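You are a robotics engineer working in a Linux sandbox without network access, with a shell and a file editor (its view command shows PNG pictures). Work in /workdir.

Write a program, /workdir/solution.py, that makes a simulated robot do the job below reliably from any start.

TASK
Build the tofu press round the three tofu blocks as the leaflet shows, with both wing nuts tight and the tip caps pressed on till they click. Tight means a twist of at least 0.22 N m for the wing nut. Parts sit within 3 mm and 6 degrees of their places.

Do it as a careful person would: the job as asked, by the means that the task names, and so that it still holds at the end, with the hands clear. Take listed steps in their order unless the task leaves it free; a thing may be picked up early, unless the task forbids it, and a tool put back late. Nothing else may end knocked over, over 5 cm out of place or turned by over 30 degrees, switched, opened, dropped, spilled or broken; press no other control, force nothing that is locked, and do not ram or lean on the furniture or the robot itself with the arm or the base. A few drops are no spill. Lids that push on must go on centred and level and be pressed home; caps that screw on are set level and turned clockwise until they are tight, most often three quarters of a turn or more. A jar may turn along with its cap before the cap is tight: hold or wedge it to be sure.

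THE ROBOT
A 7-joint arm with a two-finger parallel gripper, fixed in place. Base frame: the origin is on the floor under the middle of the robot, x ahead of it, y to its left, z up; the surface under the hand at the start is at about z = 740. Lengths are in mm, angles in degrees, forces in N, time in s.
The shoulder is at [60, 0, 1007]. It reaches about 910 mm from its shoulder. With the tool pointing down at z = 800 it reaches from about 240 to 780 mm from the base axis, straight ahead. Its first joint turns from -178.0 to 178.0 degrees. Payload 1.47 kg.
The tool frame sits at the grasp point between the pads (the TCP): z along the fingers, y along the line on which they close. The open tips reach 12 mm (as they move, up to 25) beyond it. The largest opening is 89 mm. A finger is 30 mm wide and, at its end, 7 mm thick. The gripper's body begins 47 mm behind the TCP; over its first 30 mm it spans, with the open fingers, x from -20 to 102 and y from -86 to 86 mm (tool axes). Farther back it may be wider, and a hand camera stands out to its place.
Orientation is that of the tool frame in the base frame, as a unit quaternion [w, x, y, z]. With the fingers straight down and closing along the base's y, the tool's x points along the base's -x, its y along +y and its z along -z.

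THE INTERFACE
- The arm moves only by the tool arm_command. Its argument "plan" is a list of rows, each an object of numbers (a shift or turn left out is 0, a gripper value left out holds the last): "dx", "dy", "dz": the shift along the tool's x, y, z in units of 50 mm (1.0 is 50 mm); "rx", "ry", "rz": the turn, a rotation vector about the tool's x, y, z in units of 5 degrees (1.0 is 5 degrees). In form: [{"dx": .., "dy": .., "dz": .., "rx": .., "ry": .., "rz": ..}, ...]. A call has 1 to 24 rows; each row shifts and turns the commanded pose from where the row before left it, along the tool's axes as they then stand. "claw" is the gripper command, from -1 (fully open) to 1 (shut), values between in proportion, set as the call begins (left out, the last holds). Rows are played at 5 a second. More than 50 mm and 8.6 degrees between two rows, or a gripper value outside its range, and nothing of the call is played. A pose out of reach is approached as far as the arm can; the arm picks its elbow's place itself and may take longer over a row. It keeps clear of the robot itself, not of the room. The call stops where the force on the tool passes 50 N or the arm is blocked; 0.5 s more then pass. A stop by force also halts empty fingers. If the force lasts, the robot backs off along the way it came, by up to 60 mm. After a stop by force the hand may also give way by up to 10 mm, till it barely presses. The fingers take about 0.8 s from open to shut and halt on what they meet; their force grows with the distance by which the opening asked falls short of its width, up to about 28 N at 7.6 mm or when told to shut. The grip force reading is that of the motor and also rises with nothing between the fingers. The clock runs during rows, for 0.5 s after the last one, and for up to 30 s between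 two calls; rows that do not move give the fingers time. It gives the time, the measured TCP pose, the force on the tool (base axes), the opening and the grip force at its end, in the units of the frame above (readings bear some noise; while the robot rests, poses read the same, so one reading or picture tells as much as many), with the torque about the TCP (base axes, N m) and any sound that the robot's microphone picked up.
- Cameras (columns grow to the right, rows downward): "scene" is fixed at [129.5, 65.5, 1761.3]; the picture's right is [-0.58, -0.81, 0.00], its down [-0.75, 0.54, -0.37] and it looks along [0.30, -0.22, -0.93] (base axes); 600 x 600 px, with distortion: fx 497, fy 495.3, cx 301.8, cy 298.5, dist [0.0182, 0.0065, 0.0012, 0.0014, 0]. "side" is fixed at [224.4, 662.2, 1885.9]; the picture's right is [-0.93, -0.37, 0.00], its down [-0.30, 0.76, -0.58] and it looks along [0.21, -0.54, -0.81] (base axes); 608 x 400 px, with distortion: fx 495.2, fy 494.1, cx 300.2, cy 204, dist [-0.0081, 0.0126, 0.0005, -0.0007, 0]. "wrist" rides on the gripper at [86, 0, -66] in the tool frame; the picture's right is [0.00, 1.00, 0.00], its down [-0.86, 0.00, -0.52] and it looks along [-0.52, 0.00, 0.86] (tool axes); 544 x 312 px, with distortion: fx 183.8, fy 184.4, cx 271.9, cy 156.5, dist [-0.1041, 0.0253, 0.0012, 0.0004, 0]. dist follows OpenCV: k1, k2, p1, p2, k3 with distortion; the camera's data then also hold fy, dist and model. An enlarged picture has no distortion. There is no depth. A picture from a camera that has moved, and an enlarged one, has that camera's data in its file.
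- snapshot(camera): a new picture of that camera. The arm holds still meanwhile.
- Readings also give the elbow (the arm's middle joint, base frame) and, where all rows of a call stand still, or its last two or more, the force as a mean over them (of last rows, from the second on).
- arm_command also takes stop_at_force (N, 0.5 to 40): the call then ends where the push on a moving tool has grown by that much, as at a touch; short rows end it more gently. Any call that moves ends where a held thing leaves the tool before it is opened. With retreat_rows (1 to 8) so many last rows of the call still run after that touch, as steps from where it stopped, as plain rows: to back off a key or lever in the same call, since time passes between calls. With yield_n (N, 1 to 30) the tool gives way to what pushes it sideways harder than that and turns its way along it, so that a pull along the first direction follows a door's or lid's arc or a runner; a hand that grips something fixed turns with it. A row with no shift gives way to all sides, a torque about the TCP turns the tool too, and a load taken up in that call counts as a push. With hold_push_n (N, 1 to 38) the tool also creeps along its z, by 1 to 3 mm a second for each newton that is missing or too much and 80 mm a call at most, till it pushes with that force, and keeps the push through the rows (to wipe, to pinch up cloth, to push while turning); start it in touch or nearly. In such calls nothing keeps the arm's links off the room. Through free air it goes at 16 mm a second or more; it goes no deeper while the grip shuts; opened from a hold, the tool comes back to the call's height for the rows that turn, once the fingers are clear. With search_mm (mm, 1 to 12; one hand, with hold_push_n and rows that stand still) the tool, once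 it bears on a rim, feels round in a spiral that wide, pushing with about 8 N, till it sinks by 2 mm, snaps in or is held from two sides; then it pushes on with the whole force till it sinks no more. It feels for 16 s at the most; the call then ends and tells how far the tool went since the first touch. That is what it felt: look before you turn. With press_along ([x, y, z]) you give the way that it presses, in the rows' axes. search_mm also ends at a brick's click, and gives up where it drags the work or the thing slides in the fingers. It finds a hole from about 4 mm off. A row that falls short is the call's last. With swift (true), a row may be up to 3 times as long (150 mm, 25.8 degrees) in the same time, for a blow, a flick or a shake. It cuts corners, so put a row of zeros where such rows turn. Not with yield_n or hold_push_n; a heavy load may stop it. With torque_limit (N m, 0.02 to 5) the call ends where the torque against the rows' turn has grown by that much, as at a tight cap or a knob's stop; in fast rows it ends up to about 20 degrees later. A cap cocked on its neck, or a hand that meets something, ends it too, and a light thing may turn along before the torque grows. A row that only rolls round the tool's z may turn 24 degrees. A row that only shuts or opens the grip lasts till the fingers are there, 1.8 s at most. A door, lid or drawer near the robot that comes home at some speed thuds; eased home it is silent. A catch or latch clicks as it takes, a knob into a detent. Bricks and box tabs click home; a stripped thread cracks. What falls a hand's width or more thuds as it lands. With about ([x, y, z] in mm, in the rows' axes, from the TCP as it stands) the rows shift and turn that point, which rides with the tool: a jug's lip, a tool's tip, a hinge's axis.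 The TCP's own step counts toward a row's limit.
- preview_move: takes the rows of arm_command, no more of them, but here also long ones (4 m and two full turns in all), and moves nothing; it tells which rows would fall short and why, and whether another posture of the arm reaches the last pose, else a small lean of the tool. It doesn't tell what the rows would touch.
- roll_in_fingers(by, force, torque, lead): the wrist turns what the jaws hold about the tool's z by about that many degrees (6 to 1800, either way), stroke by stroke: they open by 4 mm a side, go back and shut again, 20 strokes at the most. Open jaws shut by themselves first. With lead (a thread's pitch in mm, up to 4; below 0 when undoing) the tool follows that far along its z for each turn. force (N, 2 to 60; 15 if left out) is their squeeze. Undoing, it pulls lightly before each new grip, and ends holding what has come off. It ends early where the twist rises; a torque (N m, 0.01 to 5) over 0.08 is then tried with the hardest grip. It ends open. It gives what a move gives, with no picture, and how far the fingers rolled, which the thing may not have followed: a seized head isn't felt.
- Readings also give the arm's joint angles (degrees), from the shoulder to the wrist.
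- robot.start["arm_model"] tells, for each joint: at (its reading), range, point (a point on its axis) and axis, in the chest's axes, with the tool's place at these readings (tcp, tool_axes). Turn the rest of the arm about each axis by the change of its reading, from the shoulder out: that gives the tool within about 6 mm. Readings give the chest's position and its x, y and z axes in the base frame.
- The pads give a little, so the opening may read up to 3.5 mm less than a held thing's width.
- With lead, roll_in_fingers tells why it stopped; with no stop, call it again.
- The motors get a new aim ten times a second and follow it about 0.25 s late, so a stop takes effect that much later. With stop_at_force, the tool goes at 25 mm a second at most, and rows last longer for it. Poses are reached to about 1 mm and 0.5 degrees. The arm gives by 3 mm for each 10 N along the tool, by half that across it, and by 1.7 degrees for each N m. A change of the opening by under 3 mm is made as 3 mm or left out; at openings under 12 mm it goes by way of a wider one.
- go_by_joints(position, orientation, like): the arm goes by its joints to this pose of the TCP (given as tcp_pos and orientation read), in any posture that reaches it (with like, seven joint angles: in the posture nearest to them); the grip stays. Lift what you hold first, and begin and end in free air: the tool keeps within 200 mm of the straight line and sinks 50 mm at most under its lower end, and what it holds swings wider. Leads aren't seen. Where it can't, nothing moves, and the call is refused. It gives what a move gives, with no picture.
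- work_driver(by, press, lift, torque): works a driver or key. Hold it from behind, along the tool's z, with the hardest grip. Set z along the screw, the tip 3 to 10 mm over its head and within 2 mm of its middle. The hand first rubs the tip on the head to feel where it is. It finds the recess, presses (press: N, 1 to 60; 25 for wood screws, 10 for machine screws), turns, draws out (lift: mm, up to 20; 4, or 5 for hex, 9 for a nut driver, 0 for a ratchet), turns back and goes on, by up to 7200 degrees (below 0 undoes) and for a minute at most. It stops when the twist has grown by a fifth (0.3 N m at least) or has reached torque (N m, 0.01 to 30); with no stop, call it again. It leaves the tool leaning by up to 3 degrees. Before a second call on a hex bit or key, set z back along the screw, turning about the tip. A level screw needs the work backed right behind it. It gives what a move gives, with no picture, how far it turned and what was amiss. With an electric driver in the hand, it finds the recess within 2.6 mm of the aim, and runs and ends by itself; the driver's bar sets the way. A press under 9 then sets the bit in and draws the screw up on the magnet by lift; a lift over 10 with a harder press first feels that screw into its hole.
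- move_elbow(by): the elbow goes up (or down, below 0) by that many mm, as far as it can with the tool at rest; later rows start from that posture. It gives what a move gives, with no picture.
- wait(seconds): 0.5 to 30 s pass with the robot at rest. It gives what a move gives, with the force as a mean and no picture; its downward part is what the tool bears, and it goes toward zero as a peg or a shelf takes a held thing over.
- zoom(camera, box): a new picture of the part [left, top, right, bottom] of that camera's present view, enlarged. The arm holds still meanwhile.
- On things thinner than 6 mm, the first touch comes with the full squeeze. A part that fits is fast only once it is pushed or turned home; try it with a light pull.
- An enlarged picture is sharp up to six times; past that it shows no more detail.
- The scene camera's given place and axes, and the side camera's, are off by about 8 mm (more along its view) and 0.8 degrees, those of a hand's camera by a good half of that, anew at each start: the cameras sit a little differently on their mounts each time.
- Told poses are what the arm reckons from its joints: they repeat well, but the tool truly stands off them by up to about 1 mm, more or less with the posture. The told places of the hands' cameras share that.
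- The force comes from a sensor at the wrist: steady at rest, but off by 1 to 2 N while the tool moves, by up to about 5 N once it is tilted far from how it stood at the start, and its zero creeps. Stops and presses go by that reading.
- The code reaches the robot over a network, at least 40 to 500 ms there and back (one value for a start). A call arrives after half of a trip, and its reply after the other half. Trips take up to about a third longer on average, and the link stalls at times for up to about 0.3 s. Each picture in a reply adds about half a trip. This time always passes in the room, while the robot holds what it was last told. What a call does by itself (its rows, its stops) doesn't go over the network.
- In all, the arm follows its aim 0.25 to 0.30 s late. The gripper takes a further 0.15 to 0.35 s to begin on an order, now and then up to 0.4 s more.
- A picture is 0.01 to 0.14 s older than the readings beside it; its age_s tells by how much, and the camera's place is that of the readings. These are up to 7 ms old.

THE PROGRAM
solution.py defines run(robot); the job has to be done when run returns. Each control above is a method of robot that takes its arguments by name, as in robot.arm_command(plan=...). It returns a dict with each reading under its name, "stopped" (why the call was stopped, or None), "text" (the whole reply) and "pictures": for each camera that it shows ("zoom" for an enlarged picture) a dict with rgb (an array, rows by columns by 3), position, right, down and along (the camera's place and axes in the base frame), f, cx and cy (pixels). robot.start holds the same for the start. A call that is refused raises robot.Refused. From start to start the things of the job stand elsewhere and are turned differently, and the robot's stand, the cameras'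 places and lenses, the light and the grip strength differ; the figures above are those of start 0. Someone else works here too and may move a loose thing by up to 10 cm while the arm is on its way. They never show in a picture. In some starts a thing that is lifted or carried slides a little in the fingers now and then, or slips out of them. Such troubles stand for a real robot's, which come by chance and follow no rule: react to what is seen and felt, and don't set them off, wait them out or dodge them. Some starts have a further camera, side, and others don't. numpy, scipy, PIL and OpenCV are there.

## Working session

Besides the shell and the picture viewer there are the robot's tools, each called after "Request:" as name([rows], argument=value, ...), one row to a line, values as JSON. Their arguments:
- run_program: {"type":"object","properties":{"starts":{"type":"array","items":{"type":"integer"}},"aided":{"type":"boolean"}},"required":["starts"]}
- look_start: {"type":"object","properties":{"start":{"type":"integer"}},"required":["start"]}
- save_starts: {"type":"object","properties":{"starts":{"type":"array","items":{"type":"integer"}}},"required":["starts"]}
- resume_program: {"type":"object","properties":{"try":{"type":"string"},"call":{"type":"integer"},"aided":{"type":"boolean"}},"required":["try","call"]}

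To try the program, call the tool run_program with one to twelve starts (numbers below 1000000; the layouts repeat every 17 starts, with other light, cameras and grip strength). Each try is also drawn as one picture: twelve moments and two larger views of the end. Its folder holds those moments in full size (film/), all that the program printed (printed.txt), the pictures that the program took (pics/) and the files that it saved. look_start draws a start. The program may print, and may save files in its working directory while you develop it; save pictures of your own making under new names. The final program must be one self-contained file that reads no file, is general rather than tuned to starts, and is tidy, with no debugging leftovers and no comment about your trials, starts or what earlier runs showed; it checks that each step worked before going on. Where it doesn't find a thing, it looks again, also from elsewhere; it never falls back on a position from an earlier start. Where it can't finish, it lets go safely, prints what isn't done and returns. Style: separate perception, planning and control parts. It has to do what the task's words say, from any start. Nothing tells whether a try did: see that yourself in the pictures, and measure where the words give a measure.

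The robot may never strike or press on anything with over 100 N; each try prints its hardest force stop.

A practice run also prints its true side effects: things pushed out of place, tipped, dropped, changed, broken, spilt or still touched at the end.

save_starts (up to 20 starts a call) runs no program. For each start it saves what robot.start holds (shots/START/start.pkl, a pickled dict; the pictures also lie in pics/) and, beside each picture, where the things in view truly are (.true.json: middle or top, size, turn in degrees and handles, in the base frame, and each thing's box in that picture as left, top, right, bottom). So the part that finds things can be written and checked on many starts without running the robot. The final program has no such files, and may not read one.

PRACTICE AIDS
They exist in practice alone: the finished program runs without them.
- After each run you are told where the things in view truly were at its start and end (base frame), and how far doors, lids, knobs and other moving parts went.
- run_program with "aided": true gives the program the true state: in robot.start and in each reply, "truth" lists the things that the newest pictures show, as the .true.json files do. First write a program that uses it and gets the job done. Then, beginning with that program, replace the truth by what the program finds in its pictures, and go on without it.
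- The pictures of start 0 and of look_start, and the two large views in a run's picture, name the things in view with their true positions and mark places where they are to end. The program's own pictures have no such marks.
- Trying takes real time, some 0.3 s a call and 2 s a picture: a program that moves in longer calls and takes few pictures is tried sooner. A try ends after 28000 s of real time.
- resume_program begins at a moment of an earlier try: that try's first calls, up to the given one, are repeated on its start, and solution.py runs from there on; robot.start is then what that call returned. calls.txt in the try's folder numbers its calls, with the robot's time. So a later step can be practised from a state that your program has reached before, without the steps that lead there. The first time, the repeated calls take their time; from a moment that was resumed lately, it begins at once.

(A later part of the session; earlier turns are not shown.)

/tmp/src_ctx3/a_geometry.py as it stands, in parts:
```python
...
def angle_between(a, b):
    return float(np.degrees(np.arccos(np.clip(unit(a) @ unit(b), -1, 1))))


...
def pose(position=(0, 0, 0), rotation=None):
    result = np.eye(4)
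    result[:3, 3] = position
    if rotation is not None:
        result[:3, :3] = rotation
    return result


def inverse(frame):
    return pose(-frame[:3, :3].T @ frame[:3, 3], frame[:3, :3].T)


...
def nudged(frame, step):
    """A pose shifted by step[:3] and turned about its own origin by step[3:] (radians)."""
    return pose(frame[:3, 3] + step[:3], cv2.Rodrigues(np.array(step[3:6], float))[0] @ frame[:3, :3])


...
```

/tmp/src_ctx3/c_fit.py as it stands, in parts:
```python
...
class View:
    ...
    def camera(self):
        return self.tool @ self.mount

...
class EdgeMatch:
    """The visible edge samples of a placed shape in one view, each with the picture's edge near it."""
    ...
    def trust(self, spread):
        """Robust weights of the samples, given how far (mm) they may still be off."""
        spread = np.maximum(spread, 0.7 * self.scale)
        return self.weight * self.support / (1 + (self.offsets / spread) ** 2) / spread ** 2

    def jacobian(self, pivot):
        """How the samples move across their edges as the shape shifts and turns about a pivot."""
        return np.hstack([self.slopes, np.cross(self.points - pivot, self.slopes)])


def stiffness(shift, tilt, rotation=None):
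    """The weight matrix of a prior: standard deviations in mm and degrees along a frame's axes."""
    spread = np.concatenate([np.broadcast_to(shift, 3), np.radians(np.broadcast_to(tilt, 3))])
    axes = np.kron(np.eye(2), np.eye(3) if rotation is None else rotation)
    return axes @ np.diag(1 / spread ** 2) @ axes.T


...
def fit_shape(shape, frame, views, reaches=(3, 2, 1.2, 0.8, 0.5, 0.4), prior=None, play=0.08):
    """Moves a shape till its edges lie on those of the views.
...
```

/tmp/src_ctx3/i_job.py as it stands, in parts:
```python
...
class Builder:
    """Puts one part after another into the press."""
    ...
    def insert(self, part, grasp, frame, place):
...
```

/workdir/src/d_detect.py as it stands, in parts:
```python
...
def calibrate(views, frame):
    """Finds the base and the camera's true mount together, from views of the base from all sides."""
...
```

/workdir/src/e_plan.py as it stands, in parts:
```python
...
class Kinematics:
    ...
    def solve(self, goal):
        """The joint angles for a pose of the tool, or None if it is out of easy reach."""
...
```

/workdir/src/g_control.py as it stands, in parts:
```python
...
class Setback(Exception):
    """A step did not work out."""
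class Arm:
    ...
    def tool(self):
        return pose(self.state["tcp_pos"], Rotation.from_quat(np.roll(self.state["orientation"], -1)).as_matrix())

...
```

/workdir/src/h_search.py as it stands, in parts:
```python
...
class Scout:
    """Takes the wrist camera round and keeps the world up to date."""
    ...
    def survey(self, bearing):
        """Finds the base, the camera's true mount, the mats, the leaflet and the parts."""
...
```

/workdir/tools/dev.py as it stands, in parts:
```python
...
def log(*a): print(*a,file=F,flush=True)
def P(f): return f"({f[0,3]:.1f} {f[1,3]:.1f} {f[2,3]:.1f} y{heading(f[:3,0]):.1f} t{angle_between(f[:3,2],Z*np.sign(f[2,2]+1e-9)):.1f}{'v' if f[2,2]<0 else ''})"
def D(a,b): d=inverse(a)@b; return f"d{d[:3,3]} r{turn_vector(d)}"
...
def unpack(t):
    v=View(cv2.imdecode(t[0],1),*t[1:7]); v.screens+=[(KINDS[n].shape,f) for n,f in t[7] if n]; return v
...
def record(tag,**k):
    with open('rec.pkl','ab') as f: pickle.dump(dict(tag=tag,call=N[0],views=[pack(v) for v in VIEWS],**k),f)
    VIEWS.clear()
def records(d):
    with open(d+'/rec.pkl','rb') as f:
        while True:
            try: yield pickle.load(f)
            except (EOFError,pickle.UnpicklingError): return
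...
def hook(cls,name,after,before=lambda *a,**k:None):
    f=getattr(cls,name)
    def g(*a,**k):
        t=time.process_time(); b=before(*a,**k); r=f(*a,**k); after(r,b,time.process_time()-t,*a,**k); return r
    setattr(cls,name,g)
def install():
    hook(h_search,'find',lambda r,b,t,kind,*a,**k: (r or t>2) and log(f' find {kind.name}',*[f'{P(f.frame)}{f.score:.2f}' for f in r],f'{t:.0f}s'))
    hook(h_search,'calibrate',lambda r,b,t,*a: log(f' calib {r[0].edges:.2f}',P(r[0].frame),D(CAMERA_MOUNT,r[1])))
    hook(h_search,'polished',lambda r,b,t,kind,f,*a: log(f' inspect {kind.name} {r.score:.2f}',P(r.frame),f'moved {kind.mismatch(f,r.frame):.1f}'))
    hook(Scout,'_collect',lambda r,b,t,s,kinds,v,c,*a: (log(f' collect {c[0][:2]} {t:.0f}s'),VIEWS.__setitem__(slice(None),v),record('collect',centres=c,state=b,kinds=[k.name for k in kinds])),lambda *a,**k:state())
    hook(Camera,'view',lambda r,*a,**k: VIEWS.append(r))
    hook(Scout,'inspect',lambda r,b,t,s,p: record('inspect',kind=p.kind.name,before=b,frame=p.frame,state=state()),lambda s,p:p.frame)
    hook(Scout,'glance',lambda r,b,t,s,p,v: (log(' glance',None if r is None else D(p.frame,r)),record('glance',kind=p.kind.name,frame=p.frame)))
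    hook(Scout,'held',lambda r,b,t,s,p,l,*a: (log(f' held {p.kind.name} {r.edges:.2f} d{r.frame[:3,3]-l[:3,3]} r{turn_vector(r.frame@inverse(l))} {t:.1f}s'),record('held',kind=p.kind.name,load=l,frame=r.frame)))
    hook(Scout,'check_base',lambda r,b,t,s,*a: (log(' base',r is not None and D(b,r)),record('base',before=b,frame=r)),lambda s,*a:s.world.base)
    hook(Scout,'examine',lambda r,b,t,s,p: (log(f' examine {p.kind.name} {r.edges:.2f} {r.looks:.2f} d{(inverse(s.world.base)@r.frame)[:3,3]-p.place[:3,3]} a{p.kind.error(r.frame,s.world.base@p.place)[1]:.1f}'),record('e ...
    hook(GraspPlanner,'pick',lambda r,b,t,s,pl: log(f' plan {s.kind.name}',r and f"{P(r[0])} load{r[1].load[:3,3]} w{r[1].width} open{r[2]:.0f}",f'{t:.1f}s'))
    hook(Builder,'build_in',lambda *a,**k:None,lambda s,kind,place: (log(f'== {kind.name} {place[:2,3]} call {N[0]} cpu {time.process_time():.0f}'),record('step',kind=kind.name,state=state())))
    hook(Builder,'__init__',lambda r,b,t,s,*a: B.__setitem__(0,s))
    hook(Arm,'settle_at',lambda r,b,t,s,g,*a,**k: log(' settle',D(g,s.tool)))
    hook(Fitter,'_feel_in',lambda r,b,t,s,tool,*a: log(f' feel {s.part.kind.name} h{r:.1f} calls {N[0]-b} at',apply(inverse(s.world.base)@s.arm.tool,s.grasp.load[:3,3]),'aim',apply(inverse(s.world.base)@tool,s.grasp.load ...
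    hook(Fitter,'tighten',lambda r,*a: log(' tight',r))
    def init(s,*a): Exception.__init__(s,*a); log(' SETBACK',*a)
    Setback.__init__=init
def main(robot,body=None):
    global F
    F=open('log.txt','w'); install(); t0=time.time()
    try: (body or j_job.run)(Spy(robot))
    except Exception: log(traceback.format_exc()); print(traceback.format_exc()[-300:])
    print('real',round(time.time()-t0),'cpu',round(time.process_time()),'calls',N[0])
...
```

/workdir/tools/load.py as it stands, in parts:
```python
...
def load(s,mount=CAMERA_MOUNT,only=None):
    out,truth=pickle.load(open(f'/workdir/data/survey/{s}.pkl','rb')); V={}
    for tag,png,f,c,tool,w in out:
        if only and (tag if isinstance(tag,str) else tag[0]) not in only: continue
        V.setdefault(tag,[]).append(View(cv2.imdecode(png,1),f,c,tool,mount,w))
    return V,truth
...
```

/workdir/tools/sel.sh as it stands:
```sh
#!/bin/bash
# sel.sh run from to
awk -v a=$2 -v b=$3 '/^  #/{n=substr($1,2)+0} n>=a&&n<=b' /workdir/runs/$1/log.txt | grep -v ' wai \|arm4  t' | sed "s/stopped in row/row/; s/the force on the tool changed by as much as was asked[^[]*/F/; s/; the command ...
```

Request:
run_program(starts=[102,103,104,105,106,107])

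```text
start 102: the program ran to its end; ended at 1487 s after 949 calls; force stops 0; side effects: none; picture: runs/018_start102/film.png
truly, at the start (base frame, mm): tofu press base middle [543.0, -77.0, 815.0], turned 3.0 degrees; drain plate middle [488.0, -255.0, 755.0], turned -90.0 degrees; tofu block middle [594.0, -314.0, 771.0], turned 104.0 degrees; tofu block middle [750.0, -271.0, 761.0], turned -149.0 degrees; tofu block middle [604.0, -460.0, 761.0], turned -114.0 degrees; long wall middle [513.0, 210.0, 780.0], turned -88.0 degrees; short wall middle [393.0, 206.0, 780.0], turned -88.0 degrees; long wall middle [573.0, 213.0, 780.0], turned -88.0 degrees; short wall middle [453.0, 208.0, 780.0], turned -88.0 degrees; press block middle [422.0, -466.0, 762.0], turned 142.0 degrees; cross bar middle [300.0, 175.0, 760.0], turned 107.0 degrees; nylon washer middle [445.0, -342.0, 754.0], turned 37.0 degrees; nylon washer middle [300.0, -349.0, 754.0], turned 161.0 degrees; wing nut middle [303.0, -449.0, 752.0], turned 85.0 degrees; tip cap middle [326.0, -268.0, 758.0], turned 117.0 degrees; wing nut middle [391.0, -278.0, 760.0], turned 176.0 degrees
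truly, at the end (base frame, mm): tofu press base middle [543.0, -77.0, 815.0], turned 3.0 degrees; drain plate middle [542.0, -77.0, 761.0], turned 3.0 degrees; tofu block middle [542.0, -74.0, 787.0], turned -177.0 degrees; tofu block middle [574.0, -76.0, 787.0], turned 3.0 degrees; tofu block middle [510.0, -79.0, 787.0], turned 3.0 degrees; long wall middle [544.0, -111.0, 786.0], turned -177.0 degrees; short wall middle [484.0, -80.0, 786.0], turned 93.0 degrees; long wall middle [541.0, -43.0, 786.0], turned -177.0 degrees; short wall middle [600.0, -73.0, 786.0], turned 93.0 degrees; press block middle [543.0, -77.0, 824.0], turned -176.0 degrees; cross bar middle [542.0, -77.0, 846.0], turned 3.0 degrees; nylon washer middle [641.0, -71.0, 856.0], turned 65.0 degrees; nylon washer middle [445.0, -82.0, 856.0], turned -156.0 degrees; wing nut middle [641.0, -72.0, 870.0], turned 69.0 degrees; tip cap middle [445.0, -83.0, 890.0], turned 155.0 degrees; wing nut middle [445.0, -83.0, 870.0], turned -109.0 degrees
The press is built: both wing nuts are tight and both caps have clicked on.
real 1902 cpu 116 calls 949

start 103: the program ran to its end; ended at 825 s after 631 calls; force stops 0; side effects: none; picture: runs/018_start103/film.png
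truly, at the start (base frame, mm): tofu press base middle [490.0, 409.0, 815.0], turned 143.0 degrees; drain plate middle [580.0, 209.0, 755.0], turned -136.0 degrees; tofu block middle [677.0, 301.0, 771.0], turned 82.0 degrees; tofu block middle [768.0, 280.0, 761.0], turned -143.0 degrees; tofu block middle [704.0, 228.0, 771.0], turned 150.0 degrees; long wall middle [248.0, 640.0, 780.0], turned -37.0 degrees; short wall middle [177.0, 544.0, 780.0], turned -37.0 degrees; long wall middle [284.0, 688.0, 780.0], turned -37.0 degrees; short wall middle [213.0, 592.0, 780.0], turned -37.0 degrees; press block middle [730.0, 81.0, 766.0], turned 81.0 degrees; cross bar middle [201.0, 432.0, 761.0], turned 159.0 degrees; nylon washer middle [467.0, 100.0, 754.0], turned 170.0 degrees; nylon washer middle [532.0, 76.0, 754.0], turned -125.0 degrees; wing nut middle [682.0, 11.0, 760.0], turned 126.0 degrees; tip cap middle [649.0, -35.0, 758.0], turned -94.0 degrees; wing nut middle [569.0, 103.0, 760.0], turned 115.0 degrees
truly, at the end (base frame, mm): tofu press base middle [490.0, 409.0, 815.0], turned 143.0 degrees; drain plate middle [489.0, 410.0, 761.0], turned 143.0 degrees; tofu block middle [574.0, 20.0, 771.0], turned 0.0 degrees; tofu block middle [768.0, 280.0, 761.0], turned -143.0 degrees; tofu block middle [488.0, 410.0, 787.0], turned -37.0 degrees; long wall middle [248.0, 640.0, 780.0], turned -37.0 degrees; short wall middle [177.0, 544.0, 780.0], turned -37.0 degrees; long wall middle [284.0, 688.0, 780.0], turned -37.0 degrees; short wall middle [213.0, 592.0, 780.0], turned -37.0 degrees; press block middle [730.0, 81.0, 766.0], turned 81.0 degrees; cross bar middle [201.0, 432.0, 761.0], turned 159.0 degrees; nylon washer middle [467.0,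 100.0, 754.0], turned 170.0 degrees; nylon washer middle [532.0, 76.0, 754.0], turned -125.0 degrees; wing nut middle [682.0, 11.0, 760.0], turned 126.0 degrees; tip cap middle [649.0, -35.0, 758.0], turned -94.0 degrees; wing nut middle [569.0, 103.0, 760.0], turned 115.0 degrees
Stopped: the tofu block has moved. Not built in: tofu block, tofu block, long wall, long wall, short wall, short wall, press block, cross bar, nylon washer, nylon washer, wing nut, wing nut, tip cap, tip cap.
real 1048 cpu 134 calls 631

start 104: the program ran to its end; ended at 3238 s after 2943 calls; force stops 0; side effects: none; picture: runs/018_start104/film.png
truly, at the start (base frame, mm): tofu press base middle [425.0, -18.0, 815.0], turned -11.0 degrees; drain plate middle [407.0, -199.0, 755.0], turned 159.0 degrees; tofu block middle [535.0, -215.0, 771.0], turned 70.0 degrees; tofu block middle [539.0, -306.0, 771.0], turned -18.0 degrees; tofu block middle [673.0, -302.0, 761.0], turned 113.0 degrees; long wall middle [468.0, 295.0, 780.0], turned -79.0 degrees; short wall middle [350.0, 272.0, 780.0], turned -79.0 degrees; long wall middle [527.0, 307.0, 780.0], turned -79.0 degrees; short wall middle [409.0, 284.0, 780.0], turned -79.0 degrees; press block middle [438.0, -378.0, 766.0], turned 0.0 degrees; cross bar middle [291.0, 260.0, 764.0], turned -79.0 degrees; nylon washer middle [239.0, -200.0, 751.0], turned 161.0 degrees; nylon washer middle [421.0, -300.0, 754.0], turned -53.0 degrees; wing nut middle [341.0, -465.0, 750.0], turned 114.0 degrees; tip cap middle [295.0, -283.0, 758.0], turned -103.0 degrees; wing nut middle [249.0, -449.0, 752.0], turned -71.0 degrees
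truly, at the end (base frame, mm): tofu press base middle [425.0, -18.0, 815.0], turned -11.0 degrees; drain plate middle [424.0, -18.0, 761.0], turned 169.0 degrees; tofu block middle [424.0, -15.0, 787.0], turned 170.0 degrees; tofu block middle [458.0, -25.0, 787.0], turned -10.0 degrees; tofu block middle [393.0, -11.0, 787.0], turned 170.0 degrees; long wall middle [431.0, 15.0, 786.0], turned 169.0 degrees; short wall middle [482.0, -29.0, 786.0], turned -101.0 degrees; long wall middle [419.0, -52.0, 786.0], turned 169.0 degrees; short wall middle [368.0, -7.0, 786.0], turned -100.0 degrees; press block middle [426.0, -18.0, 824.0], turned -11.0 degrees; cross bar middle [425.0, -18.0, 846.0], turned 169.0 degrees; nylon washer middle [521.0, -37.0, 856.0], turned -156.0 degrees; nylon washer middle [328.0, 1.0, 856.0], turned -6.0 degrees; wing nut middle [341.0, -465.0, 750.0], turned 114.0 degrees; tip cap middle [295.0, -283.0, 758.0], turned -103.0 degrees; wing nut middle [249.0, -449.0, 752.0], turned -71.0 degrees
Stopped: the nylon washer has moved. Not built in: nylon washer, wing nut, wing nut, tip cap, tip cap.
real 3148 cpu 432 calls 2943

start 105: the program ran to its end; ended at 1805 s after 1104 calls; force stops 0; side effects: none; picture: runs/018_start105/film.png
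truly, at the start (base frame, mm): tofu press base middle [517.0, 364.0, 815.0], turned -38.0 degrees; drain plate middle [653.0, 175.0, 755.0], turned -45.0 degrees; tofu block middle [738.0, 259.0, 771.0], turned -53.0 degrees; tofu block middle [747.0, 190.0, 771.0], turned -45.0 degrees; tofu block middle [881.0, 182.0, 761.0], turned -45.0 degrees; long wall middle [279.0, 599.0, 780.0], turned -37.0 degrees; short wall middle [206.0, 504.0, 780.0], turned -37.0 degrees; long wall middle [315.0, 647.0, 780.0], turned -37.0 degrees; short wall middle [242.0, 551.0, 780.0], turned -37.0 degrees; press block middle [789.0, 58.0, 766.0], turned -145.0 degrees; cross bar middle [170.0, 456.0, 764.0], turned -37.0 degrees; nylon washer middle [740.0, -45.0, 744.0], turned -42.0 degrees; nylon washer middle [491.0, 55.0, 751.0], turned 83.0 degrees; wing nut middle [568.0, 67.0, 760.0], turned -45.0 degrees; tip cap middle [630.0, -68.0, 758.0], turned 126.0 degrees; wing nut middle [677.0, 15.0, 760.0], turned -96.0 degrees
truly, at the end (base frame, mm): tofu press base middle [517.0, 363.0, 815.0], turned -38.0 degrees; drain plate middle [516.0, 364.0, 761.0], turned -38.0 degrees; tofu block middle [543.0, 344.0, 787.0], turned 142.0 degrees; tofu block middle [517.0, 364.0, 787.0], turned -38.0 degrees; tofu block middle [491.0, 382.0, 787.0], turned 143.0 degrees; long wall middle [537.0, 391.0, 786.0], turned 142.0 degrees; short wall middle [562.0, 328.0, 786.0], turned -128.0 degrees; long wall middle [496.0, 337.0, 786.0], turned 142.0 degrees; short wall middle [470.0, 399.0, 786.0], turned -128.0 degrees; press block middle [517.0, 364.0, 824.0], turned 142.0 degrees; cross bar middle [517.0, 363.0, 846.0], turned 142.0 degrees; nylon washer middle [440.0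, 424.0, 856.0], turned 8.0 degrees; nylon washer middle [594.0, 303.0, 856.0], turned 51.0 degrees; wing nut middle [594.0, 304.0, 870.0], turned -78.0 degrees; tip cap middle [439.0, 423.0, 890.0], turned -180.0 degrees; wing nut middle [439.0, 423.0, 870.0], turned -44.0 degrees
The press is built: both wing nuts are tight and both caps have clicked on.
real 2173 cpu 128 calls 1104

start 106: the program ran to its end; ended at 1705 s after 1404 calls; force stops 0; side effects: press nut on the floor; picture: runs/018_start106/film.png
truly, at the start (base frame, mm): tofu press base middle [536.0, 278.0, 815.0], turned 77.0 degrees; drain plate middle [667.0, 94.0, 755.0], turned -45.0 degrees; tofu block middle [868.0, 296.0, 761.0], turned 98.0 degrees; tofu block middle [824.0, 50.0, 771.0], turned -175.0 degrees; tofu block middle [742.0, 230.0, 766.0], turned 106.0 degrees; long wall middle [328.0, 503.0, 780.0], turned -58.0 degrees; short wall middle [227.0, 439.0, 780.0], turned -58.0 degrees; long wall middle [379.0, 535.0, 780.0], turned -58.0 degrees; short wall middle [277.0, 471.0, 780.0], turned -58.0 degrees; press block middle [781.0, -30.0, 766.0], turned -31.0 degrees; cross bar middle [152.0, 362.0, 752.0], turned -56.0 degrees; nylon washer middle [585.0, 84.0, 754.0], turned 31.0 degrees; nylon washer middle [494.0, -7.0, 754.0], turned -14.0 degrees; wing nut middle [661.0, 6.0, 760.0], turned -128.0 degrees; tip cap middle [653.0, -69.0, 758.0], turned 116.0 degrees; wing nut middle [563.0, -71.0, 760.0], turned 81.0 degrees
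truly, at the end (base frame, mm): tofu press base middle [536.0, 278.0, 815.0], turned 77.0 degrees; drain plate middle [537.0, 278.0, 761.0], turned 77.0 degrees; tofu block middle [543.0, 310.0, 787.0], turned -102.0 degrees; tofu block middle [529.0, 246.0, 787.0], turned -102.0 degrees; tofu block middle [538.0, 277.0, 787.0], turned 78.0 degrees; long wall middle [569.0, 270.0, 786.0], turned -103.0 degrees; short wall middle [523.0, 221.0, 786.0], turned 167.0 degrees; long wall middle [503.0, 285.0, 786.0], turned -103.0 degrees; short wall middle [549.0, 334.0, 786.0], turned 167.0 degrees; press block middle [536.0, 278.0, 824.0], turned 78.0 degrees; cross bar middle [536.0, 278.0, 846.0], turned -102.0 degrees; nylon washer middle [558.0, 374.0, 856.0], turned 49.0 degrees; nylon washer middle [516.0, 182.0, 856.0], turned 7.0 degrees; wing nut middle [661.0, 6.0, 760.0], turned -128.0 degrees; tip cap middle [653.0, -69.0, 758.0], turned 116.0 degrees; wing nut middle [174.0, -979.0, 10.0], turned -93.0 degrees
Stopped: the wing nut was not found. Not built in: wing nut, wing nut, tip cap, tip cap.
real 1799 cpu 250 calls 1404

start 107: the program ran to its end; ended at 1431 s after 1292 calls; force stops 0; side effects: none; picture: runs/018_start107/film.png
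truly, at the start (base frame, mm): tofu press base middle [533.0, -25.0, 815.0], turned 127.0 degrees; drain plate middle [488.0, -255.0, 755.0], turned -90.0 degrees; tofu block middle [607.0, -230.0, 771.0], turned -179.0 degrees; tofu block middle [624.0, -318.0, 769.0], turned 129.0 degrees; tofu block middle [506.0, -372.0, 771.0], turned -43.0 degrees; long wall middle [538.0, 309.0, 780.0], turned -95.0 degrees; short wall middle [419.0, 320.0, 780.0], turned -95.0 degrees; long wall middle [598.0, 303.0, 780.0], turned -95.0 degrees; short wall middle [479.0, 314.0, 780.0], turned -95.0 degrees; press block middle [411.0, -412.0, 766.0], turned -56.0 degrees; cross bar middle [359.0, 326.0, 764.0], turned -95.0 degrees; nylon washer middle [368.0, -213.0, 754.0], turned 143.0 degrees; nylon washer middle [289.0, -326.0, 751.0], turned -114.0 degrees; wing nut middle [316.0, -234.0, 760.0], turned -40.0 degrees; tip cap middle [430.0, -247.0, 758.0], turned 85.0 degrees; wing nut middle [391.0, -289.0, 760.0], turned -10.0 degrees
truly, at the end (base frame, mm): tofu press base middle [533.0, -25.0, 815.0], turned 127.0 degrees; drain plate middle [591.0, -241.0, 755.0], turned -80.0 degrees; tofu block middle [651.0, -222.0, 755.0], turned 8.0 degrees; tofu block middle [624.0, -318.0, 769.0], turned 129.0 degrees; tofu block middle [506.0, -372.0, 771.0], turned -43.0 degrees; long wall middle [538.0, 309.0, 780.0], turned -95.0 degrees; short wall middle [419.0, 320.0, 780.0], turned -95.0 degrees; long wall middle [598.0, 303.0, 780.0], turned -95.0 degrees; short wall middle [479.0, 314.0, 780.0], turned -95.0 degrees; press block middle [411.0, -412.0, 766.0], turned -56.0 degrees; cross bar middle [359.0, 326.0, 764.0], turned -95.0 degrees; nylon washer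 middle [368.0, -213.0, 754.0], turned 143.0 degrees; nylon washer middle [289.0, -326.0, 751.0], turned -114.0 degrees; wing nut middle [316.0, -234.0, 760.0], turned -40.0 degrees; tip cap middle [430.0, -247.0, 758.0], turned 85.0 degrees; wing nut middle [391.0, -289.0, 760.0], turned -10.0 degrees
Stopped: the drain plate was not found. Not built in: drain plate, tofu block, tofu block, tofu block, long wall, long wall, short wall, short wall, press block, cross bar, nylon washer, nylon washer, wing nut, wing nut, tip cap, tip cap.
real 1439 cpu 199 calls 1292
```

```bash
cd /workdir && cat > tools/sum.sh <<'E'
#!/bin/bash
# sum.sh run [from to] : key events only
awk -v a=${2:-0} -v b=${3:-99999} '/^  #/{n=substr($1,2)+0} n>=a&&n<=b{ if(/^  #/){ if(/heard|REFUSED|left the|blocked|50 N/)print } else print n,$0}' /workdir/runs/$1/log.txt | grep -v "settle\| base d\|glance d\|collect" | sed "s/stopped in row/row/; s/; the commanded pose is now the measured one//; s/'//g; s/  */ /g; s/ 0\.[0-9]s$//; s/\[ /[/g; s/ \]/]/g; s/tofu block/tofu/; s/nylon //; s/drain //; s/wing //" | cut -c1-${4:-120}
E
cat > tools/sb.sh <<'E'
#!/bin/bash
# setbacks per run
for r in /workdir/runs/$1*; do echo -n "$(basename $r): "; awk '/^  #/{n=substr($1,2)+0} /SETBACK/{sub(/.*SETBACK (the )?/,""); gsub(/ block| nylon|nylon |drain |wing |tip |the /,""); printf "%d %s; ",n,substr($0,1,34)} /heard=(thud|crack)/{printf "%d %s; ",n,$NF} /Traceback/{printf "CRASH "}' $r/log.txt | sed "s/\['heard=//g; s/'\]//g" | cut -c1-${2:-520}; echo; done
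E
chmod +x tools/*.sh; tools/sb.sh 018; tools/sum.sh 018_start107 70 330
```

```text
018_start102: 493 there is no clear way; 

018_start103: 171 tofu is not home; 199 tofu has slipped; 278 tofu has slipped; 334 tofu has slid in fingers; 358 tofu has moved; 388 tofu has moved; 418 tofu has moved; 448 tofu has moved; 478 tofu has moved; 508 tofu has moved; 538 tofu has moved; 568 tofu has moved; 598 tofu has moved; 628 tofu has moved; 

018_start104: 150 thud; 150 held thing left tool; commanded po; 213 tofu has slid in fingers; 579 held thing left tool; commanded po; 810 washer is not in its place; 955 arm fell short; 1015 washer was not found; 1163 arm fell short; 1223 washer was not found; 1371 arm fell short; 1431 washer was not found; 1579 arm fell short; 1639 washer was not found; 1787 arm fell short; 1847 washer was not found; 1995 arm fell short; 2055 washer was not found; 2203 arm fell short; 2263 washer was not found; 2411 arm fell short; 2471 washer 

018_start105: 244 tofu has slid in fingers; 337 tofu needs another grip; 

018_start106: 177 tofu has moved; 184 tofu has moved; 277 tofu needs another grip; 522 held thing left tool; commanded po; 763 thud; 763 held thing left tool; commanded po; 800 fingers missed nut; 820 fingers missed nut; 840 fingers missed nut; 867 nut needs another grip; 889 nut needs another grip; 911 nut needs another grip; 933 nut needs another grip; 949 fingers missed nut; 970 thud; 970 held thing left tool; commanded po; 971 thud,thud; 1183 nut was not found; 1398 nut was not found; 

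018_start107: 99 fingers missed plate; 115 fingers missed plate; 135 thud; 135 held thing left tool; commanded po; 170 fingers missed plate; 176 plate has moved; 213 fingers missed plate; 219 plate has moved; 430 plate was not found; 644 plate was not found; 858 plate was not found; 1072 plate was not found; 1286 plate was not found; 

80 find cross bar (357.8 325.1 770.6 y84.7 t0.0)0.74 7s
80 find long wall (537.0 308.4 785.9 y84.7 t0.0)0.62 (596.6 303.0 786.0 y84.7 t0.0)0.62 17s
80 find press block (410.0 -412.2 772.0 y123.9 t0.0)0.62 5s
80 find short wall (417.6 319.6 785.9 y84.6 t0.0)0.64 (477.4 314.0 786.1 y84.8 t0.0)0.62 8s
80 find plate (486.9 -254.8 760.7 y90.1 t0.0)0.74 1s
80 find tofu (505.0 -371.7 776.9 y136.6 t0.0)0.64 (605.9 -229.5 777.2 y0.9 t0.0)0.56 (622.1 -317.8 776.3 y129.4 t16.4)0.
80 find nut (314.4 -234.0 765.3 y139.9 t0.0)0.69 (389.8 -288.9 765.5 y170.2 t0.0)0.63 7s
80 find washer (287.6 -326.4 757.9 y-7.1 t47.6)0.76 (366.7 -213.0 759.8 y3.9 t0.0)0.67 5s
80 find tip cap (428.7 -246.9 763.8 y20.0 t0.0)0.67 (322.0 -459.3 754.5 y10.1 t0.0)0.57 4s
80 == plate [0. 0.] call 84 cpu 76
89 inspect plate 0.83 (486.7 -254.6 761.0 y90.1 t0.0) moved 0.6
89 plan plate (486.6 -226.5 779.5 y-89.9 t0.0v) load[28. 0. 18.08] w56 open70
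99 SETBACK the fingers missed the plate
105 inspect plate 0.06 (491.2 -253.8 760.0 y93.6 t18.6) moved 24.3
105 find plate (505.7 -253.2 760.8 y94.9 t0.0)0.80 0s
105 plan plate (503.3 -225.3 779.5 y-85.1 t0.0v) load[28. 0. 18.08] w56 open70
115 SETBACK the fingers missed the plate
121 inspect plate 0.82 (503.3 -253.7 761.1 y98.7 t0.0) moved 6.5
121 plan plate (507.6 -281.4 779.5 y98.7 t0.0v) load[28. 0. 18.08] w56 open70
131 held plate 0.76 d[3.24 0.43 0.39] r[-0.08 -0.39 0.45]
 #135 go_ t202 [511.2,-269.8,956.7] F[0.5,0.1,0.1] T0.01 w34.4 g2.0 STOP the held thing left the tool [heard=thud]
135 SETBACK the held thing left the tool
151 find plate (504.9 -247.9 761.0 y95.5 t0.0)0.70 1s
160 inspect plate 0.82 (505.1 -247.7 761.2 y95.5 t0.0) moved 0.4
160 plan plate (501.6 -211.9 779.5 y-84.5 t0.0v) load[36. 0. 18.08] w56 open70
170 SETBACK the fingers missed the plate
176 inspect plate 0.02 (504.5 -248.6 759.4 y94.6 t4.8) moved 7.4
176 SETBACK the plate has moved
191 find plate (549.0 -245.1 761.3 y94.6 t0.0)0.76 1s
202 inspect plate 0.79 (549.2 -244.7 761.0 y94.6 t0.0) moved 0.6
202 plan plate (552.1 -280.6 779.5 y94.6 t0.0v) load[36. 0. 18.08] w56 open70
213 SETBACK the fingers missed the plate
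219 inspect plate 0.02 (546.6 -247.4 769.1 y96.8 t14.2) moved 23.5
219 SETBACK the plate has moved
234 find plate 3s
252 find plate 3s
```

```bash
cd /workdir && grep -H calib runs/01[58]*/log.txt | cut -c6-140; grep "find base\|find mat\|find leaf" runs/018_start107/log.txt; tools/sel.sh 018_start107 90 99
```

```text
015_start18/log.txt: calib 0.63 (490.4 409.1 741.1 y142.9 t0.0) d[ 2.37  2.76 -8.15] r[-0.05  0.15 -0.05]
015_start22/log.txt: calib 0.59 (532.8 -24.7 741.1 y127.2 t0.0) d[-5.07  4.85 -4.63] r[ 0.07 -0.34 -0.06]
015_start28/log.txt: calib 0.63 (492.1 -17.1 741.2 y16.4 t0.0) d[ 4.85 -2.11 14.39] r[-0.24  0.1   0.01]
018_start102/log.txt: calib 0.62 (542.6 -77.5 740.8 y3.1 t0.0) d[-2.84  4.84  1.93] r[-0.23  0.53  0.01]
018_start103/log.txt: calib 0.64 (489.5 409.5 740.5 y143.0 t0.0) d[-0.45  2.21  3.12] r[ 0.03 -0.28  0.45]
018_start104/log.txt: calib 0.54 (425.0 -19.1 740.5 y169.2 t0.0) d[-1.08 -0.63 -3.43] r[ 0.16  0.04 -0.45]
018_start105/log.txt: calib 0.61 (516.8 363.1 741.1 y142.4 t0.0) d[-2.57 -0.47 -4.16] r[ 0.56  0.29 -0.05]
018_start106/log.txt: calib 0.58 (534.7 277.9 742.0 y77.5 t0.0) d[ 3.56  0.98 -5.95] r[ 0.16 -0.05  0.22]
018_start107/log.txt: calib 0.64 (531.6 -24.9 746.8 y127.2 t0.0) d[  2.14  -1.03 -17.8 ] r[-0.38  0.13 -0.15]
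 find base (539.9 -22.6 728.6 y127.3 t0.0)0.52 3s
 find leaflet (782.3 -53.1 882.1 y-3.3 t59.2)0.82 2s
 find mat (482.6 314.2 750.1 y174.7 t0.0)0.61 (452.5 -310.2 752.1 y0.1 t0.0)0.44 2s
 #91 arm1 {claw: -0.58} t133 [477.5,-259.6,914.7] F[-0.08,0.13,0.12] T0.0 w69.9 g0.1 
 #92 go_ t136 [486.8,-226.5,797.8] F[-0.1,0.2,-0.1] T0.0 w69.9 g0.1 
 glance d[-0.04 -0.15 -0. ] r[ 0. -0. -0.01]
 #95 arm3 {sf: 4} t139 [486.9,-226.6,784.9] F[0.1,0.0,0.0] T0.01 w69.9 g0.1 
 #96 arm6 {sf: 4} t141 [486.9,-226.6,779.8] F[-0.19,-0.09,-0.01] T0.01 w69.9 g0.0 
 #97 arm1 {claw: 1.0} t143 [488.9,-227.8,784.3] F[-0.37,-0.05,5.43] T0.03 w0.0 g18.2 
 #98 arm1 {claw: -0.58} t145 [488.9,-227.7,784.5] F[-0.15,-0.18,0.44] T0.01 w69.9 g0.0 
 #99 arm3 t146 [486.4,-226.9,798.1] F[-0.07,0.09,0.38] T0.0 w69.9 g0.0 
 SETBACK the fingers missed the drain plate
```

```bash
cd /workdir && python - <<'E'
s=open('/workdir/tools/dev.py').read()
a="""    hook(h_search,'calibrate',lambda r,b,t,*a: log(f' calib {r[0].edges:.2f}',P(r[0].frame),D(CAMERA_MOUNT,r[1])))"""
assert a in s
s=s.replace(a,"""    hook(h_search,'calibrate',lambda r,b,t,*a: log(f' calib {r[0].edges:.2f}',P(r[0].frame),D(CAMERA_MOUNT,r[1])),lambda v,f,*a:(VIEWS.__setitem__(slice(None),v),record('calib',frame=f)))""")
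open('/workdir/tools/dev.py','w').write(s)
E
cat > solution.py <<'E'
import sys; sys.path.insert(0,'/workdir/tools')
import dev
from dev import *
def body(robot):
    def stop(*a): raise Setback('x')
    Scout._find_furniture=stop
    try: Builder(robot).survey()
    except Setback: pass
def run(robot): dev.main(robot,body)
E
tools/sum.sh 018_start103 120 360 100
```

```text
123 examine plate 0.87 0.95 d[0.36 -0.23 0.21] a0.2
123 == tofu [0. 0.] call 124 cpu 79
129 inspect tofu 0.59 (703.8 228.7 770.9 y150.1 t0.0) moved 0.8
129 plan tofu (701.9 229.8 783.6 y-29.9 t10.0v) load[0. 0. 12.69] w50 open64
 #142 arm1 {claw: 0.01} t191 [701.6,230.1,783.2] F[0.39,-0.33,0.41] T-0.01 w54.0 g0.1 STOP row 1: th
146 held tofu 0.49 d[0.22 -0.19 0.] r[-0. 0.03 -0.]
151 held tofu 0.54 d[0.19 -0.03 0.] r[-0. 0.04 -0.]
160 feel tofu h-0.0 calls 2 at [-1.88 -0.76 46.97] aim [-0.19 -0.3 47.]
171 examine tofu 0.55 0.91 d[-1.87 -0.71 -0.96] a0.5
171 SETBACK the tofu is not home
181 inspect tofu 0.51 (491.5 408.9 786.3 y142.6 t0.0) moved 0.6
181 plan tofu (493.3 407.5 798.8 y142.6 t10.0v) load[0. 0. 12.69] w50 open64
 #195 arm1 {claw: 0.01} t266 [493.4,407.3,798.7] F[0.46,-0.03,0.33] T0.0 w45.6 g2.1 STOP row 1: the 
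199 SETBACK the tofu has slipped
213 inspect tofu 0.55 (590.1 20.5 770.3 y179.8 t0.0) moved 0.9
213 plan tofu (587.9 20.5 783.6 y-0.2 t10.0v) load[0. 0. 12.69] w50 open64
229 held tofu 0.54 d[0.14 -0.08 0.] r[0. 0. -0.]
234 held tofu 0.58 d[0.06 -0.05 0.] r[0. -0.01 -0.]
243 feel tofu h-0.2 calls 2 at [-1.71 -0.06 46.84] aim [-0.39 -0.17 47.]
254 examine tofu 0.53 0.90 d[-1.24 0.11 -1.12] a0.8
254 == tofu [-33. 0.] call 255 cpu 83
260 inspect tofu 0.62 (676.8 300.8 770.7 y81.7 t0.0) moved 0.9
260 plan tofu (676.2 296.9 781.5 y81.7 t0.0v) load[4. 0. 10.39] w50 open64
 #273 arm1 {claw: 0.01} t378 [676.1,296.6,780.7] F[0.66,-0.26,0.54] T-0.02 w45.6 g1.6 STOP row 1: th
 #276 arm5 t381 [676.1,296.8,791.6] F[1.0,0.0,-0.9] T-0.03 w44.9 g2.2 STOP row 2: the held thing lef
278 SETBACK the tofu has slipped
292 inspect tofu 0.40 (590.4 19.9 770.1 y179.8 t0.0) moved 1.4
292 find tofu (590.4 19.9 770.0 y-0.1 t0.0)0.39 0s
292 plan tofu (586.4 19.9 781.5 y-0.2 t0.0v) load[4. 0. 10.39] w50 open64
 #305 arm1 {claw: 0.01} t424 [585.6,18.7,780.8] F[0.12,-0.22,0.5] T-0.02 w45.2 g2.4 STOP row 1: the 
 #310 arm5 t430 [585.3,18.6,806.2] F[0.2,-0.2,-0.1] T-0.03 w50.8 g0.0 STOP row 4: the held thing lef
312 held tofu 0.17 d[0.04 0.13 0.] r[0. -0.01 0.]
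317 held tofu 0.41 d[-2.5 -0.14 12.68] r[-0.02 7.58 0.03]
332 feel tofu h14.5 calls 7 at [-32.9 -0.39 61.51] aim [-33.04 -0.09 47.]
334 held tofu 0.32 d[5.45 0.02 8.78] r[0.01 17.53 -0.01]
334 SETBACK the tofu has slid in the fingers
352 inspect tofu 0.30 (573.9 18.0 771.0 y-179.9 t0.0) moved 15.6
358 inspect tofu 0.27 (573.6 22.2 770.7 y-180.0 t0.0) moved 15.9
358 SETBACK the tofu has moved
```

Request:
run_program(starts=[107])

```text
start 107: the program ran to its end; ended at 52 s after 48 calls; force stops 0; side effects: none; picture: runs/019_start107/film.png
truly, at the start (base frame, mm): tofu press base middle [533.0, -25.0, 815.0], turned 127.0 degrees; drain plate middle [488.0, -255.0, 755.0], turned -90.0 degrees; tofu block middle [607.0, -230.0, 771.0], turned -179.0 degrees; tofu block middle [624.0, -318.0, 769.0], turned 129.0 degrees; tofu block middle [506.0, -372.0, 771.0], turned -43.0 degrees; long wall middle [538.0, 309.0, 780.0], turned -95.0 degrees; short wall middle [419.0, 320.0, 780.0], turned -95.0 degrees; long wall middle [598.0, 303.0, 780.0], turned -95.0 degrees; short wall middle [479.0, 314.0, 780.0], turned -95.0 degrees; press block middle [411.0, -412.0, 766.0], turned -56.0 degrees; cross bar middle [359.0, 326.0, 764.0], turned -95.0 degrees; nylon washer middle [368.0, -213.0, 754.0], turned 143.0 degrees; nylon washer middle [289.0, -326.0, 751.0], turned -114.0 degrees; wing nut middle [316.0, -234.0, 760.0], turned -40.0 degrees; tip cap middle [430.0, -247.0, 758.0], turned 85.0 degrees; wing nut middle [391.0, -289.0, 760.0], turned -10.0 degrees
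truly, at the end (base frame, mm): tofu press base middle [533.0, -25.0, 815.0], turned 127.0 degrees; drain plate middle [488.0, -255.0, 755.0], turned -90.0 degrees; tofu block middle [607.0, -230.0, 771.0], turned -179.0 degrees; tofu block middle [624.0, -318.0, 769.0], turned 129.0 degrees; tofu block middle [506.0, -372.0, 771.0], turned -43.0 degrees; long wall middle [538.0, 309.0, 780.0], turned -95.0 degrees; short wall middle [419.0, 320.0, 780.0], turned -95.0 degrees; long wall middle [598.0, 303.0, 780.0], turned -95.0 degrees; short wall middle [479.0, 314.0, 780.0], turned -95.0 degrees; press block middle [411.0, -412.0, 766.0], turned -56.0 degrees; cross bar middle [359.0, 326.0, 764.0], turned -95.0 degrees; nylon washer middle [368.0, -213.0, 754.0], turned 143.0 degrees; nylon washer middle [289.0, -326.0, 751.0], turned -114.0 degrees; wing nut middle [316.0, -234.0, 760.0], turned -40.0 degrees; tip cap middle [430.0, -247.0, 758.0], turned 85.0 degrees; wing nut middle [391.0, -289.0, 760.0], turned -10.0 degrees
real 36 cpu 5 calls 48
```

```bash
cd /workdir && grep calib runs/019_start107/log.txt; cat tools/load.py; cat > tools/cal3.py <<'E'
import sys; sys.path.insert(0,'/workdir/tools')
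from dev import *
import d_detect
r=next(r for r in records('runs/'+sys.argv[1]) if r['tag']=='calib')
views=[unpack(v) for v in r['views']]
f0=d_detect.fit_shape
def fs(shape,fr,vs,*a,**k):
    f=f0(shape,fr,vs,*a,**k)
    if len(vs)==1: print('single',P(fr),P(f.frame),round(f.edges,2),'tilt',round(angle_between(vs[0].tool[:3,2],-Z)),round(angle_between(vs[0].camera[:3,2],-Z)))
    return f
d_detect.fit_shape=fs
print(P(r['frame'])); fit,m=calibrate(views,r['frame']); print(P(fit.frame),fit.edges,D(CAMERA_MOUNT,m))
for v in views:
    f=f0(BASE.shape,fit.frame,[v],(2,1.5,1,.6,.4),(fit.frame,stiffness(10,0.01))); print(D(fit.frame,f.frame)[:24],round(f.edges,2),round(f0(BASE.shape,fit.frame,[v],()).edges,2))
E
python tools/cal3.py 019_start107
```

```text
 calib 0.64 (531.7 -24.8 746.7 y127.2 t0.0) d[  2.12  -1.09 -17.71] r[-0.37  0.13 -0.12]
import sys,pickle,glob,os,time
sys.path[:0]=['/workdir/src','/workdir/tools']
os.environ['OMP_NUM_THREADS']=os.environ['OPENBLAS_NUM_THREADS']='1'
from c_fit import *
from montage import montage
cv2.setNumThreads(1)
np.set_printoptions(suppress=True,linewidth=170,precision=2)
STARTS=sorted(int(os.path.basename(f)[:-4]) for f in glob.glob('/workdir/data/survey/*.pkl'))
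def load(s,mount=CAMERA_MOUNT,only=None):
    out,truth=pickle.load(open(f'/workdir/data/survey/{s}.pkl','rb')); V={}
    for tag,png,f,c,tool,w in out:
        if only and (tag if isinstance(tag,str) else tag[0]) not in only: continue
        V.setdefault(tag,[]).append(View(cv2.imdecode(png,1),f,c,tool,mount,w))
    return V,truth
def show(view,items=(),k=1,g=.7):
    a=cv2.resize((255*(view.rgb[:,:,::-1]/255)**g).astype(np.uint8),None,fx=k,fy=k,interpolation=cv2.INTER_CUBIC)
    for shape,frame in items:
        m=EdgeMatch(shape,frame,view,.4)
        for p,s in zip(m.pixels,m.support): cv2.circle(a,tuple(int(v) for v in np.round(((p+.5)*k-.5)*8)),7,(0,255,0) if s>.3 else (0,0,255),-1,cv2.LINE_AA,3)
    return a
def crop(view,shape,frame,size=160,draw=True):
    p=view.project(apply(frame,shape.corners))[0]; c=(p.min(0)+p.max(0))/2; r=max((p.max(0)-p.min(0)).max()*.7,8); k=size/2/r
    M=np.array([[k,0,size/2-k*c[0]],[0,k,size/2-k*c[1]]])
    a=cv2.warpAffine((255*(view.rgb[:,:,::-1]/255)**.7).astype(np.uint8),M,(size,size),flags=cv2.INTER_CUBIC)
    if draw:
        m=EdgeMatch(shape,frame,view,.4)
        for q,s in zip(m.pixels@M[:,:2].T+M[:,2],m.support): cv2.circle(a,tuple(int(v) for v in np.round(q*8)),7,(0,255,0) if s>.3 else (0,0,255),-1,cv2.LINE_AA,3)
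    return a
(539.3 -25.5 740.0 y127.2 t0.0)
single (537.6 -12.9 728.4 y128.2 t0.0) (536.3 -15.8 730.9 y127.4 t0.4) 0.62 tilt 26 42
single (539.9 -25.0 731.6 y127.2 t0.0) (539.7 -24.3 731.4 y126.9 t0.4) 0.71 tilt 35 18
single (529.6 -12.8 732.6 y127.2 t0.0) (528.5 -13.6 733.6 y126.9 t0.2) 0.65 tilt 33 36
single (527.1 -29.0 733.1 y127.2 t0.0) (528.3 -31.1 731.2 y127.2 t0.3) 0.66 tilt 33 36
single (534.2 -23.8 730.0 y127.2 t0.0) (534.2 -23.8 729.4 y127.1 t0.2) 0.64 tilt 35 16
single (533.0 -38.0 733.1 y127.2 t0.0) (532.4 -37.1 734.9 y126.8 t0.2) 0.65 tilt 26 42
single (535.1 -19.6 728.5 y127.2 t0.0) (535.4 -20.7 726.6 y127.0 t0.1) 0.62 tilt 27 4
single (539.3 -21.5 732.0 y127.2 t0.0) (538.7 -21.5 731.2 y127.1 t0.4) 0.65 tilt 45 14
single (532.4 -22.6 729.6 y127.2 t0.0) (532.2 -22.1 728.7 y127.0 t0.1) 0.64 tilt 27 4
(531.7 -24.8 746.7 y127.2 t0.0) 0.6376643186125105 d[  2.12  -1.09 -17.71] r[-0.37  0.13 -0.12]
d[ 0.23 -0.07 -0.14] r[- 0.65 0.64
d[ 0.16 -0.02  0.16] r[- 0.71 0.71
d[ 0.18  0.4  -0.3 ] r[0 0.65 0.61
d[-0.37 -0.37  0.07] r[  0.66 0.61
d[ 0.04  0.01 -0.23] r[0 0.64 0.64
d[-0.04  0.05  0.24] r[  0.65 0.64
d[ 0.38 -1.77 -2.71] r[  0.62 0.59
d[ 0.09 -0.    1.95] r[  0.65 0.65
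d[-0.45 -0.34  0.42] r[  0.64 0.62
```

```bash
cd /workdir && cat > tools/cal4.py <<'E'
import sys; sys.path.insert(0,'/workdir/tools')
from dev import *
def bundle(views,frame,mount,reaches=(1,.7,.5,.4,.4,.4),focal=False,zfix=None):
    f0=[v.focal for v in views]; eps=0
    for v in views: v.mount=mount
    for reach in reaches:
        M=np.diag([0,0,1e8*(zfix is not None),1e8,1e8,0,0,0,0,0,0,0,0 if focal else 1e14])+1e-3*np.eye(13); b=np.zeros(13); b[3:5]=1e8*np.cross(frame[:3,2],Z)[:2]
        if zfix is not None: b[2]=1e8*np.clip(zfix-frame[2,3],-1,1)
        for v in views:
            m=EdgeMatch(BASE.shape,frame,v,reach); t=m.trust(reach/2)
            rows=np.hstack([m.jacobian(frame[:3,3]),-m.jacobian(v.camera[:3,3])@np.kron(np.eye(2),v.tool[:3,:3]),(((m.pixels-v.centre)*m.normals).sum(1)*m.scale)[:,None]])
            M+=(rows.T*t)@rows; b+=(rows.T*t)@m.offsets
        s=np.linalg.solve(M,b); frame,mount=nudged(frame,s),nudged(mount,s[6:]); eps+=s[12]
        for v,f in zip(views,f0): v.mount=mount; v.focal=f*(1+eps)
    print(P(frame),D(CAMERA_MOUNT,mount),f'eps {eps:.4f}',np.array([fit_shape(BASE.shape,frame,[v],()).edges for v in views]),'sz',np.sqrt(np.linalg.inv(M)[2,2]).round(2))
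    for v,f in zip(views,f0): v.focal=f
if __name__=='__main__':
    r=next(r for r in records('runs/'+sys.argv[1]) if r['tag']=='calib')
    views=[unpack(v) for v in r['views']]
    fit,m=calibrate(views,r['frame'])
    bundle(views,fit.frame,m); bundle(views,fit.frame,m,(1.5,)*4+(1,.7,.5,.4),focal=True); bundle(views[:6],fit.frame,m); bundle(views[:6],fit.frame,m,focal=True)
    bundle(views,fit.frame,m,(1.5,)*9+(1,.7,.5,.4),zfix=741); bundle(views,fit.frame,m,(1.5,)*9+(1,.7,.5,.4),zfix=741,focal=True)
E
python tools/cal4.py 019_start107; python - <<'E'
import pickle,sys,glob
sys.path.insert(0,'/workdir/tools')
from dev import *
for d in sorted(glob.glob('/workdir/runs/018*')):
    s=pickle.load(open(d+'/start.pkl','rb')); p=s['pictures']['wrist']
    tool=pose(s['tcp_pos'],Rotation.from_quat(np.roll(s['orientation'],-1)).as_matrix())
    cam=pose(p['position'],Rotation.from_matrix(np.transpose([p['right'],p['down'],p['along']])).as_matrix())
    print(d[-3:],D(CAMERA_MOUNT,inverse(tool)@cam),p['f'],p['fy'],p['cx'],p['cy'],s['chest position'])
E
```

```text
(531.7 -24.8 746.7 y127.2 t0.0) d[  2.11  -1.08 -17.72] r[-0.37  0.13 -0.12] eps 0.0000 [0.64 0.71 0.62 0.61 0.64 0.64 0.59 0.65 0.62] sz 0.05
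(531.7 -24.8 746.6 y127.2 t0.0) d[  2.1   -0.95 -18.9 ] r[-0.35  0.13 -0.13] eps 0.0034 [0.64 0.71 0.62 0.61 0.64 0.64 0.59 0.65 0.62] sz 0.05
(531.6 -24.8 746.7 y127.1 t0.0) d[  2.15  -0.82 -17.71] r[-0.33  0.11 -0.09] eps 0.0000 [0.64 0.71 0.62 0.6  0.64 0.65] sz 0.05
(531.6 -24.8 746.6 y127.2 t0.0) d[  2.18  -0.49 -18.62] r[-0.28  0.11 -0.1 ] eps 0.0031 [0.64 0.71 0.62 0.61 0.64 0.65] sz 0.05
(532.6 -24.1 741.0 y127.1 t0.0) d[  1.24   0.49 -15.21] r[-0.09  0.19 -0.18] eps 0.0000 [0.45 0.55 0.39 0.4  0.53 0.4  0.59 0.64 0.58] sz 0.0
(532.3 -24.4 741.0 y127.2 t0.0) d[  2.46   0.37 -29.32] r[-0.2   0.06 -0.2 ] eps 0.0319 [0.48 0.54 0.47 0.45 0.46 0.42 0.59 0.63 0.62] sz 0.0
102 d[0.   0.53 0.09] r[ 0.03 -0.08  0.08] 183.8 184.4 271.9 156.5 [0.3, -0.0, 1007.0]
103 d[-0.6   0.26  0.16] r[ 0.01 -0.01 -0.04] 183.8 184.4 271.9 156.5 [-0.1, 0.1, 1007.0]
104 d[-0.41 -0.27  0.07] r[ 0.1  -0.08 -0.01] 183.8 184.4 271.9 156.5 [-0.1, 0.1, 1007.0]
105 d[-0.1  -0.55 -0.45] r[-0.04 -0.1  -0.01] 183.8 184.4 271.9 156.5 [-0.1, 0.1, 1007.1]
106 d[-0.04  0.65  0.28] r[ 0.1  -0.03 -0.08] 183.8 184.4 271.9 156.5 [0.1, 0.2, 1006.7]
107 d[-0.93  0.44  6.81] r[ 0.01 -0.05 -0.04] 183.8 184.4 271.9 156.5 [0.1, 0.1, 1007.0]
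```

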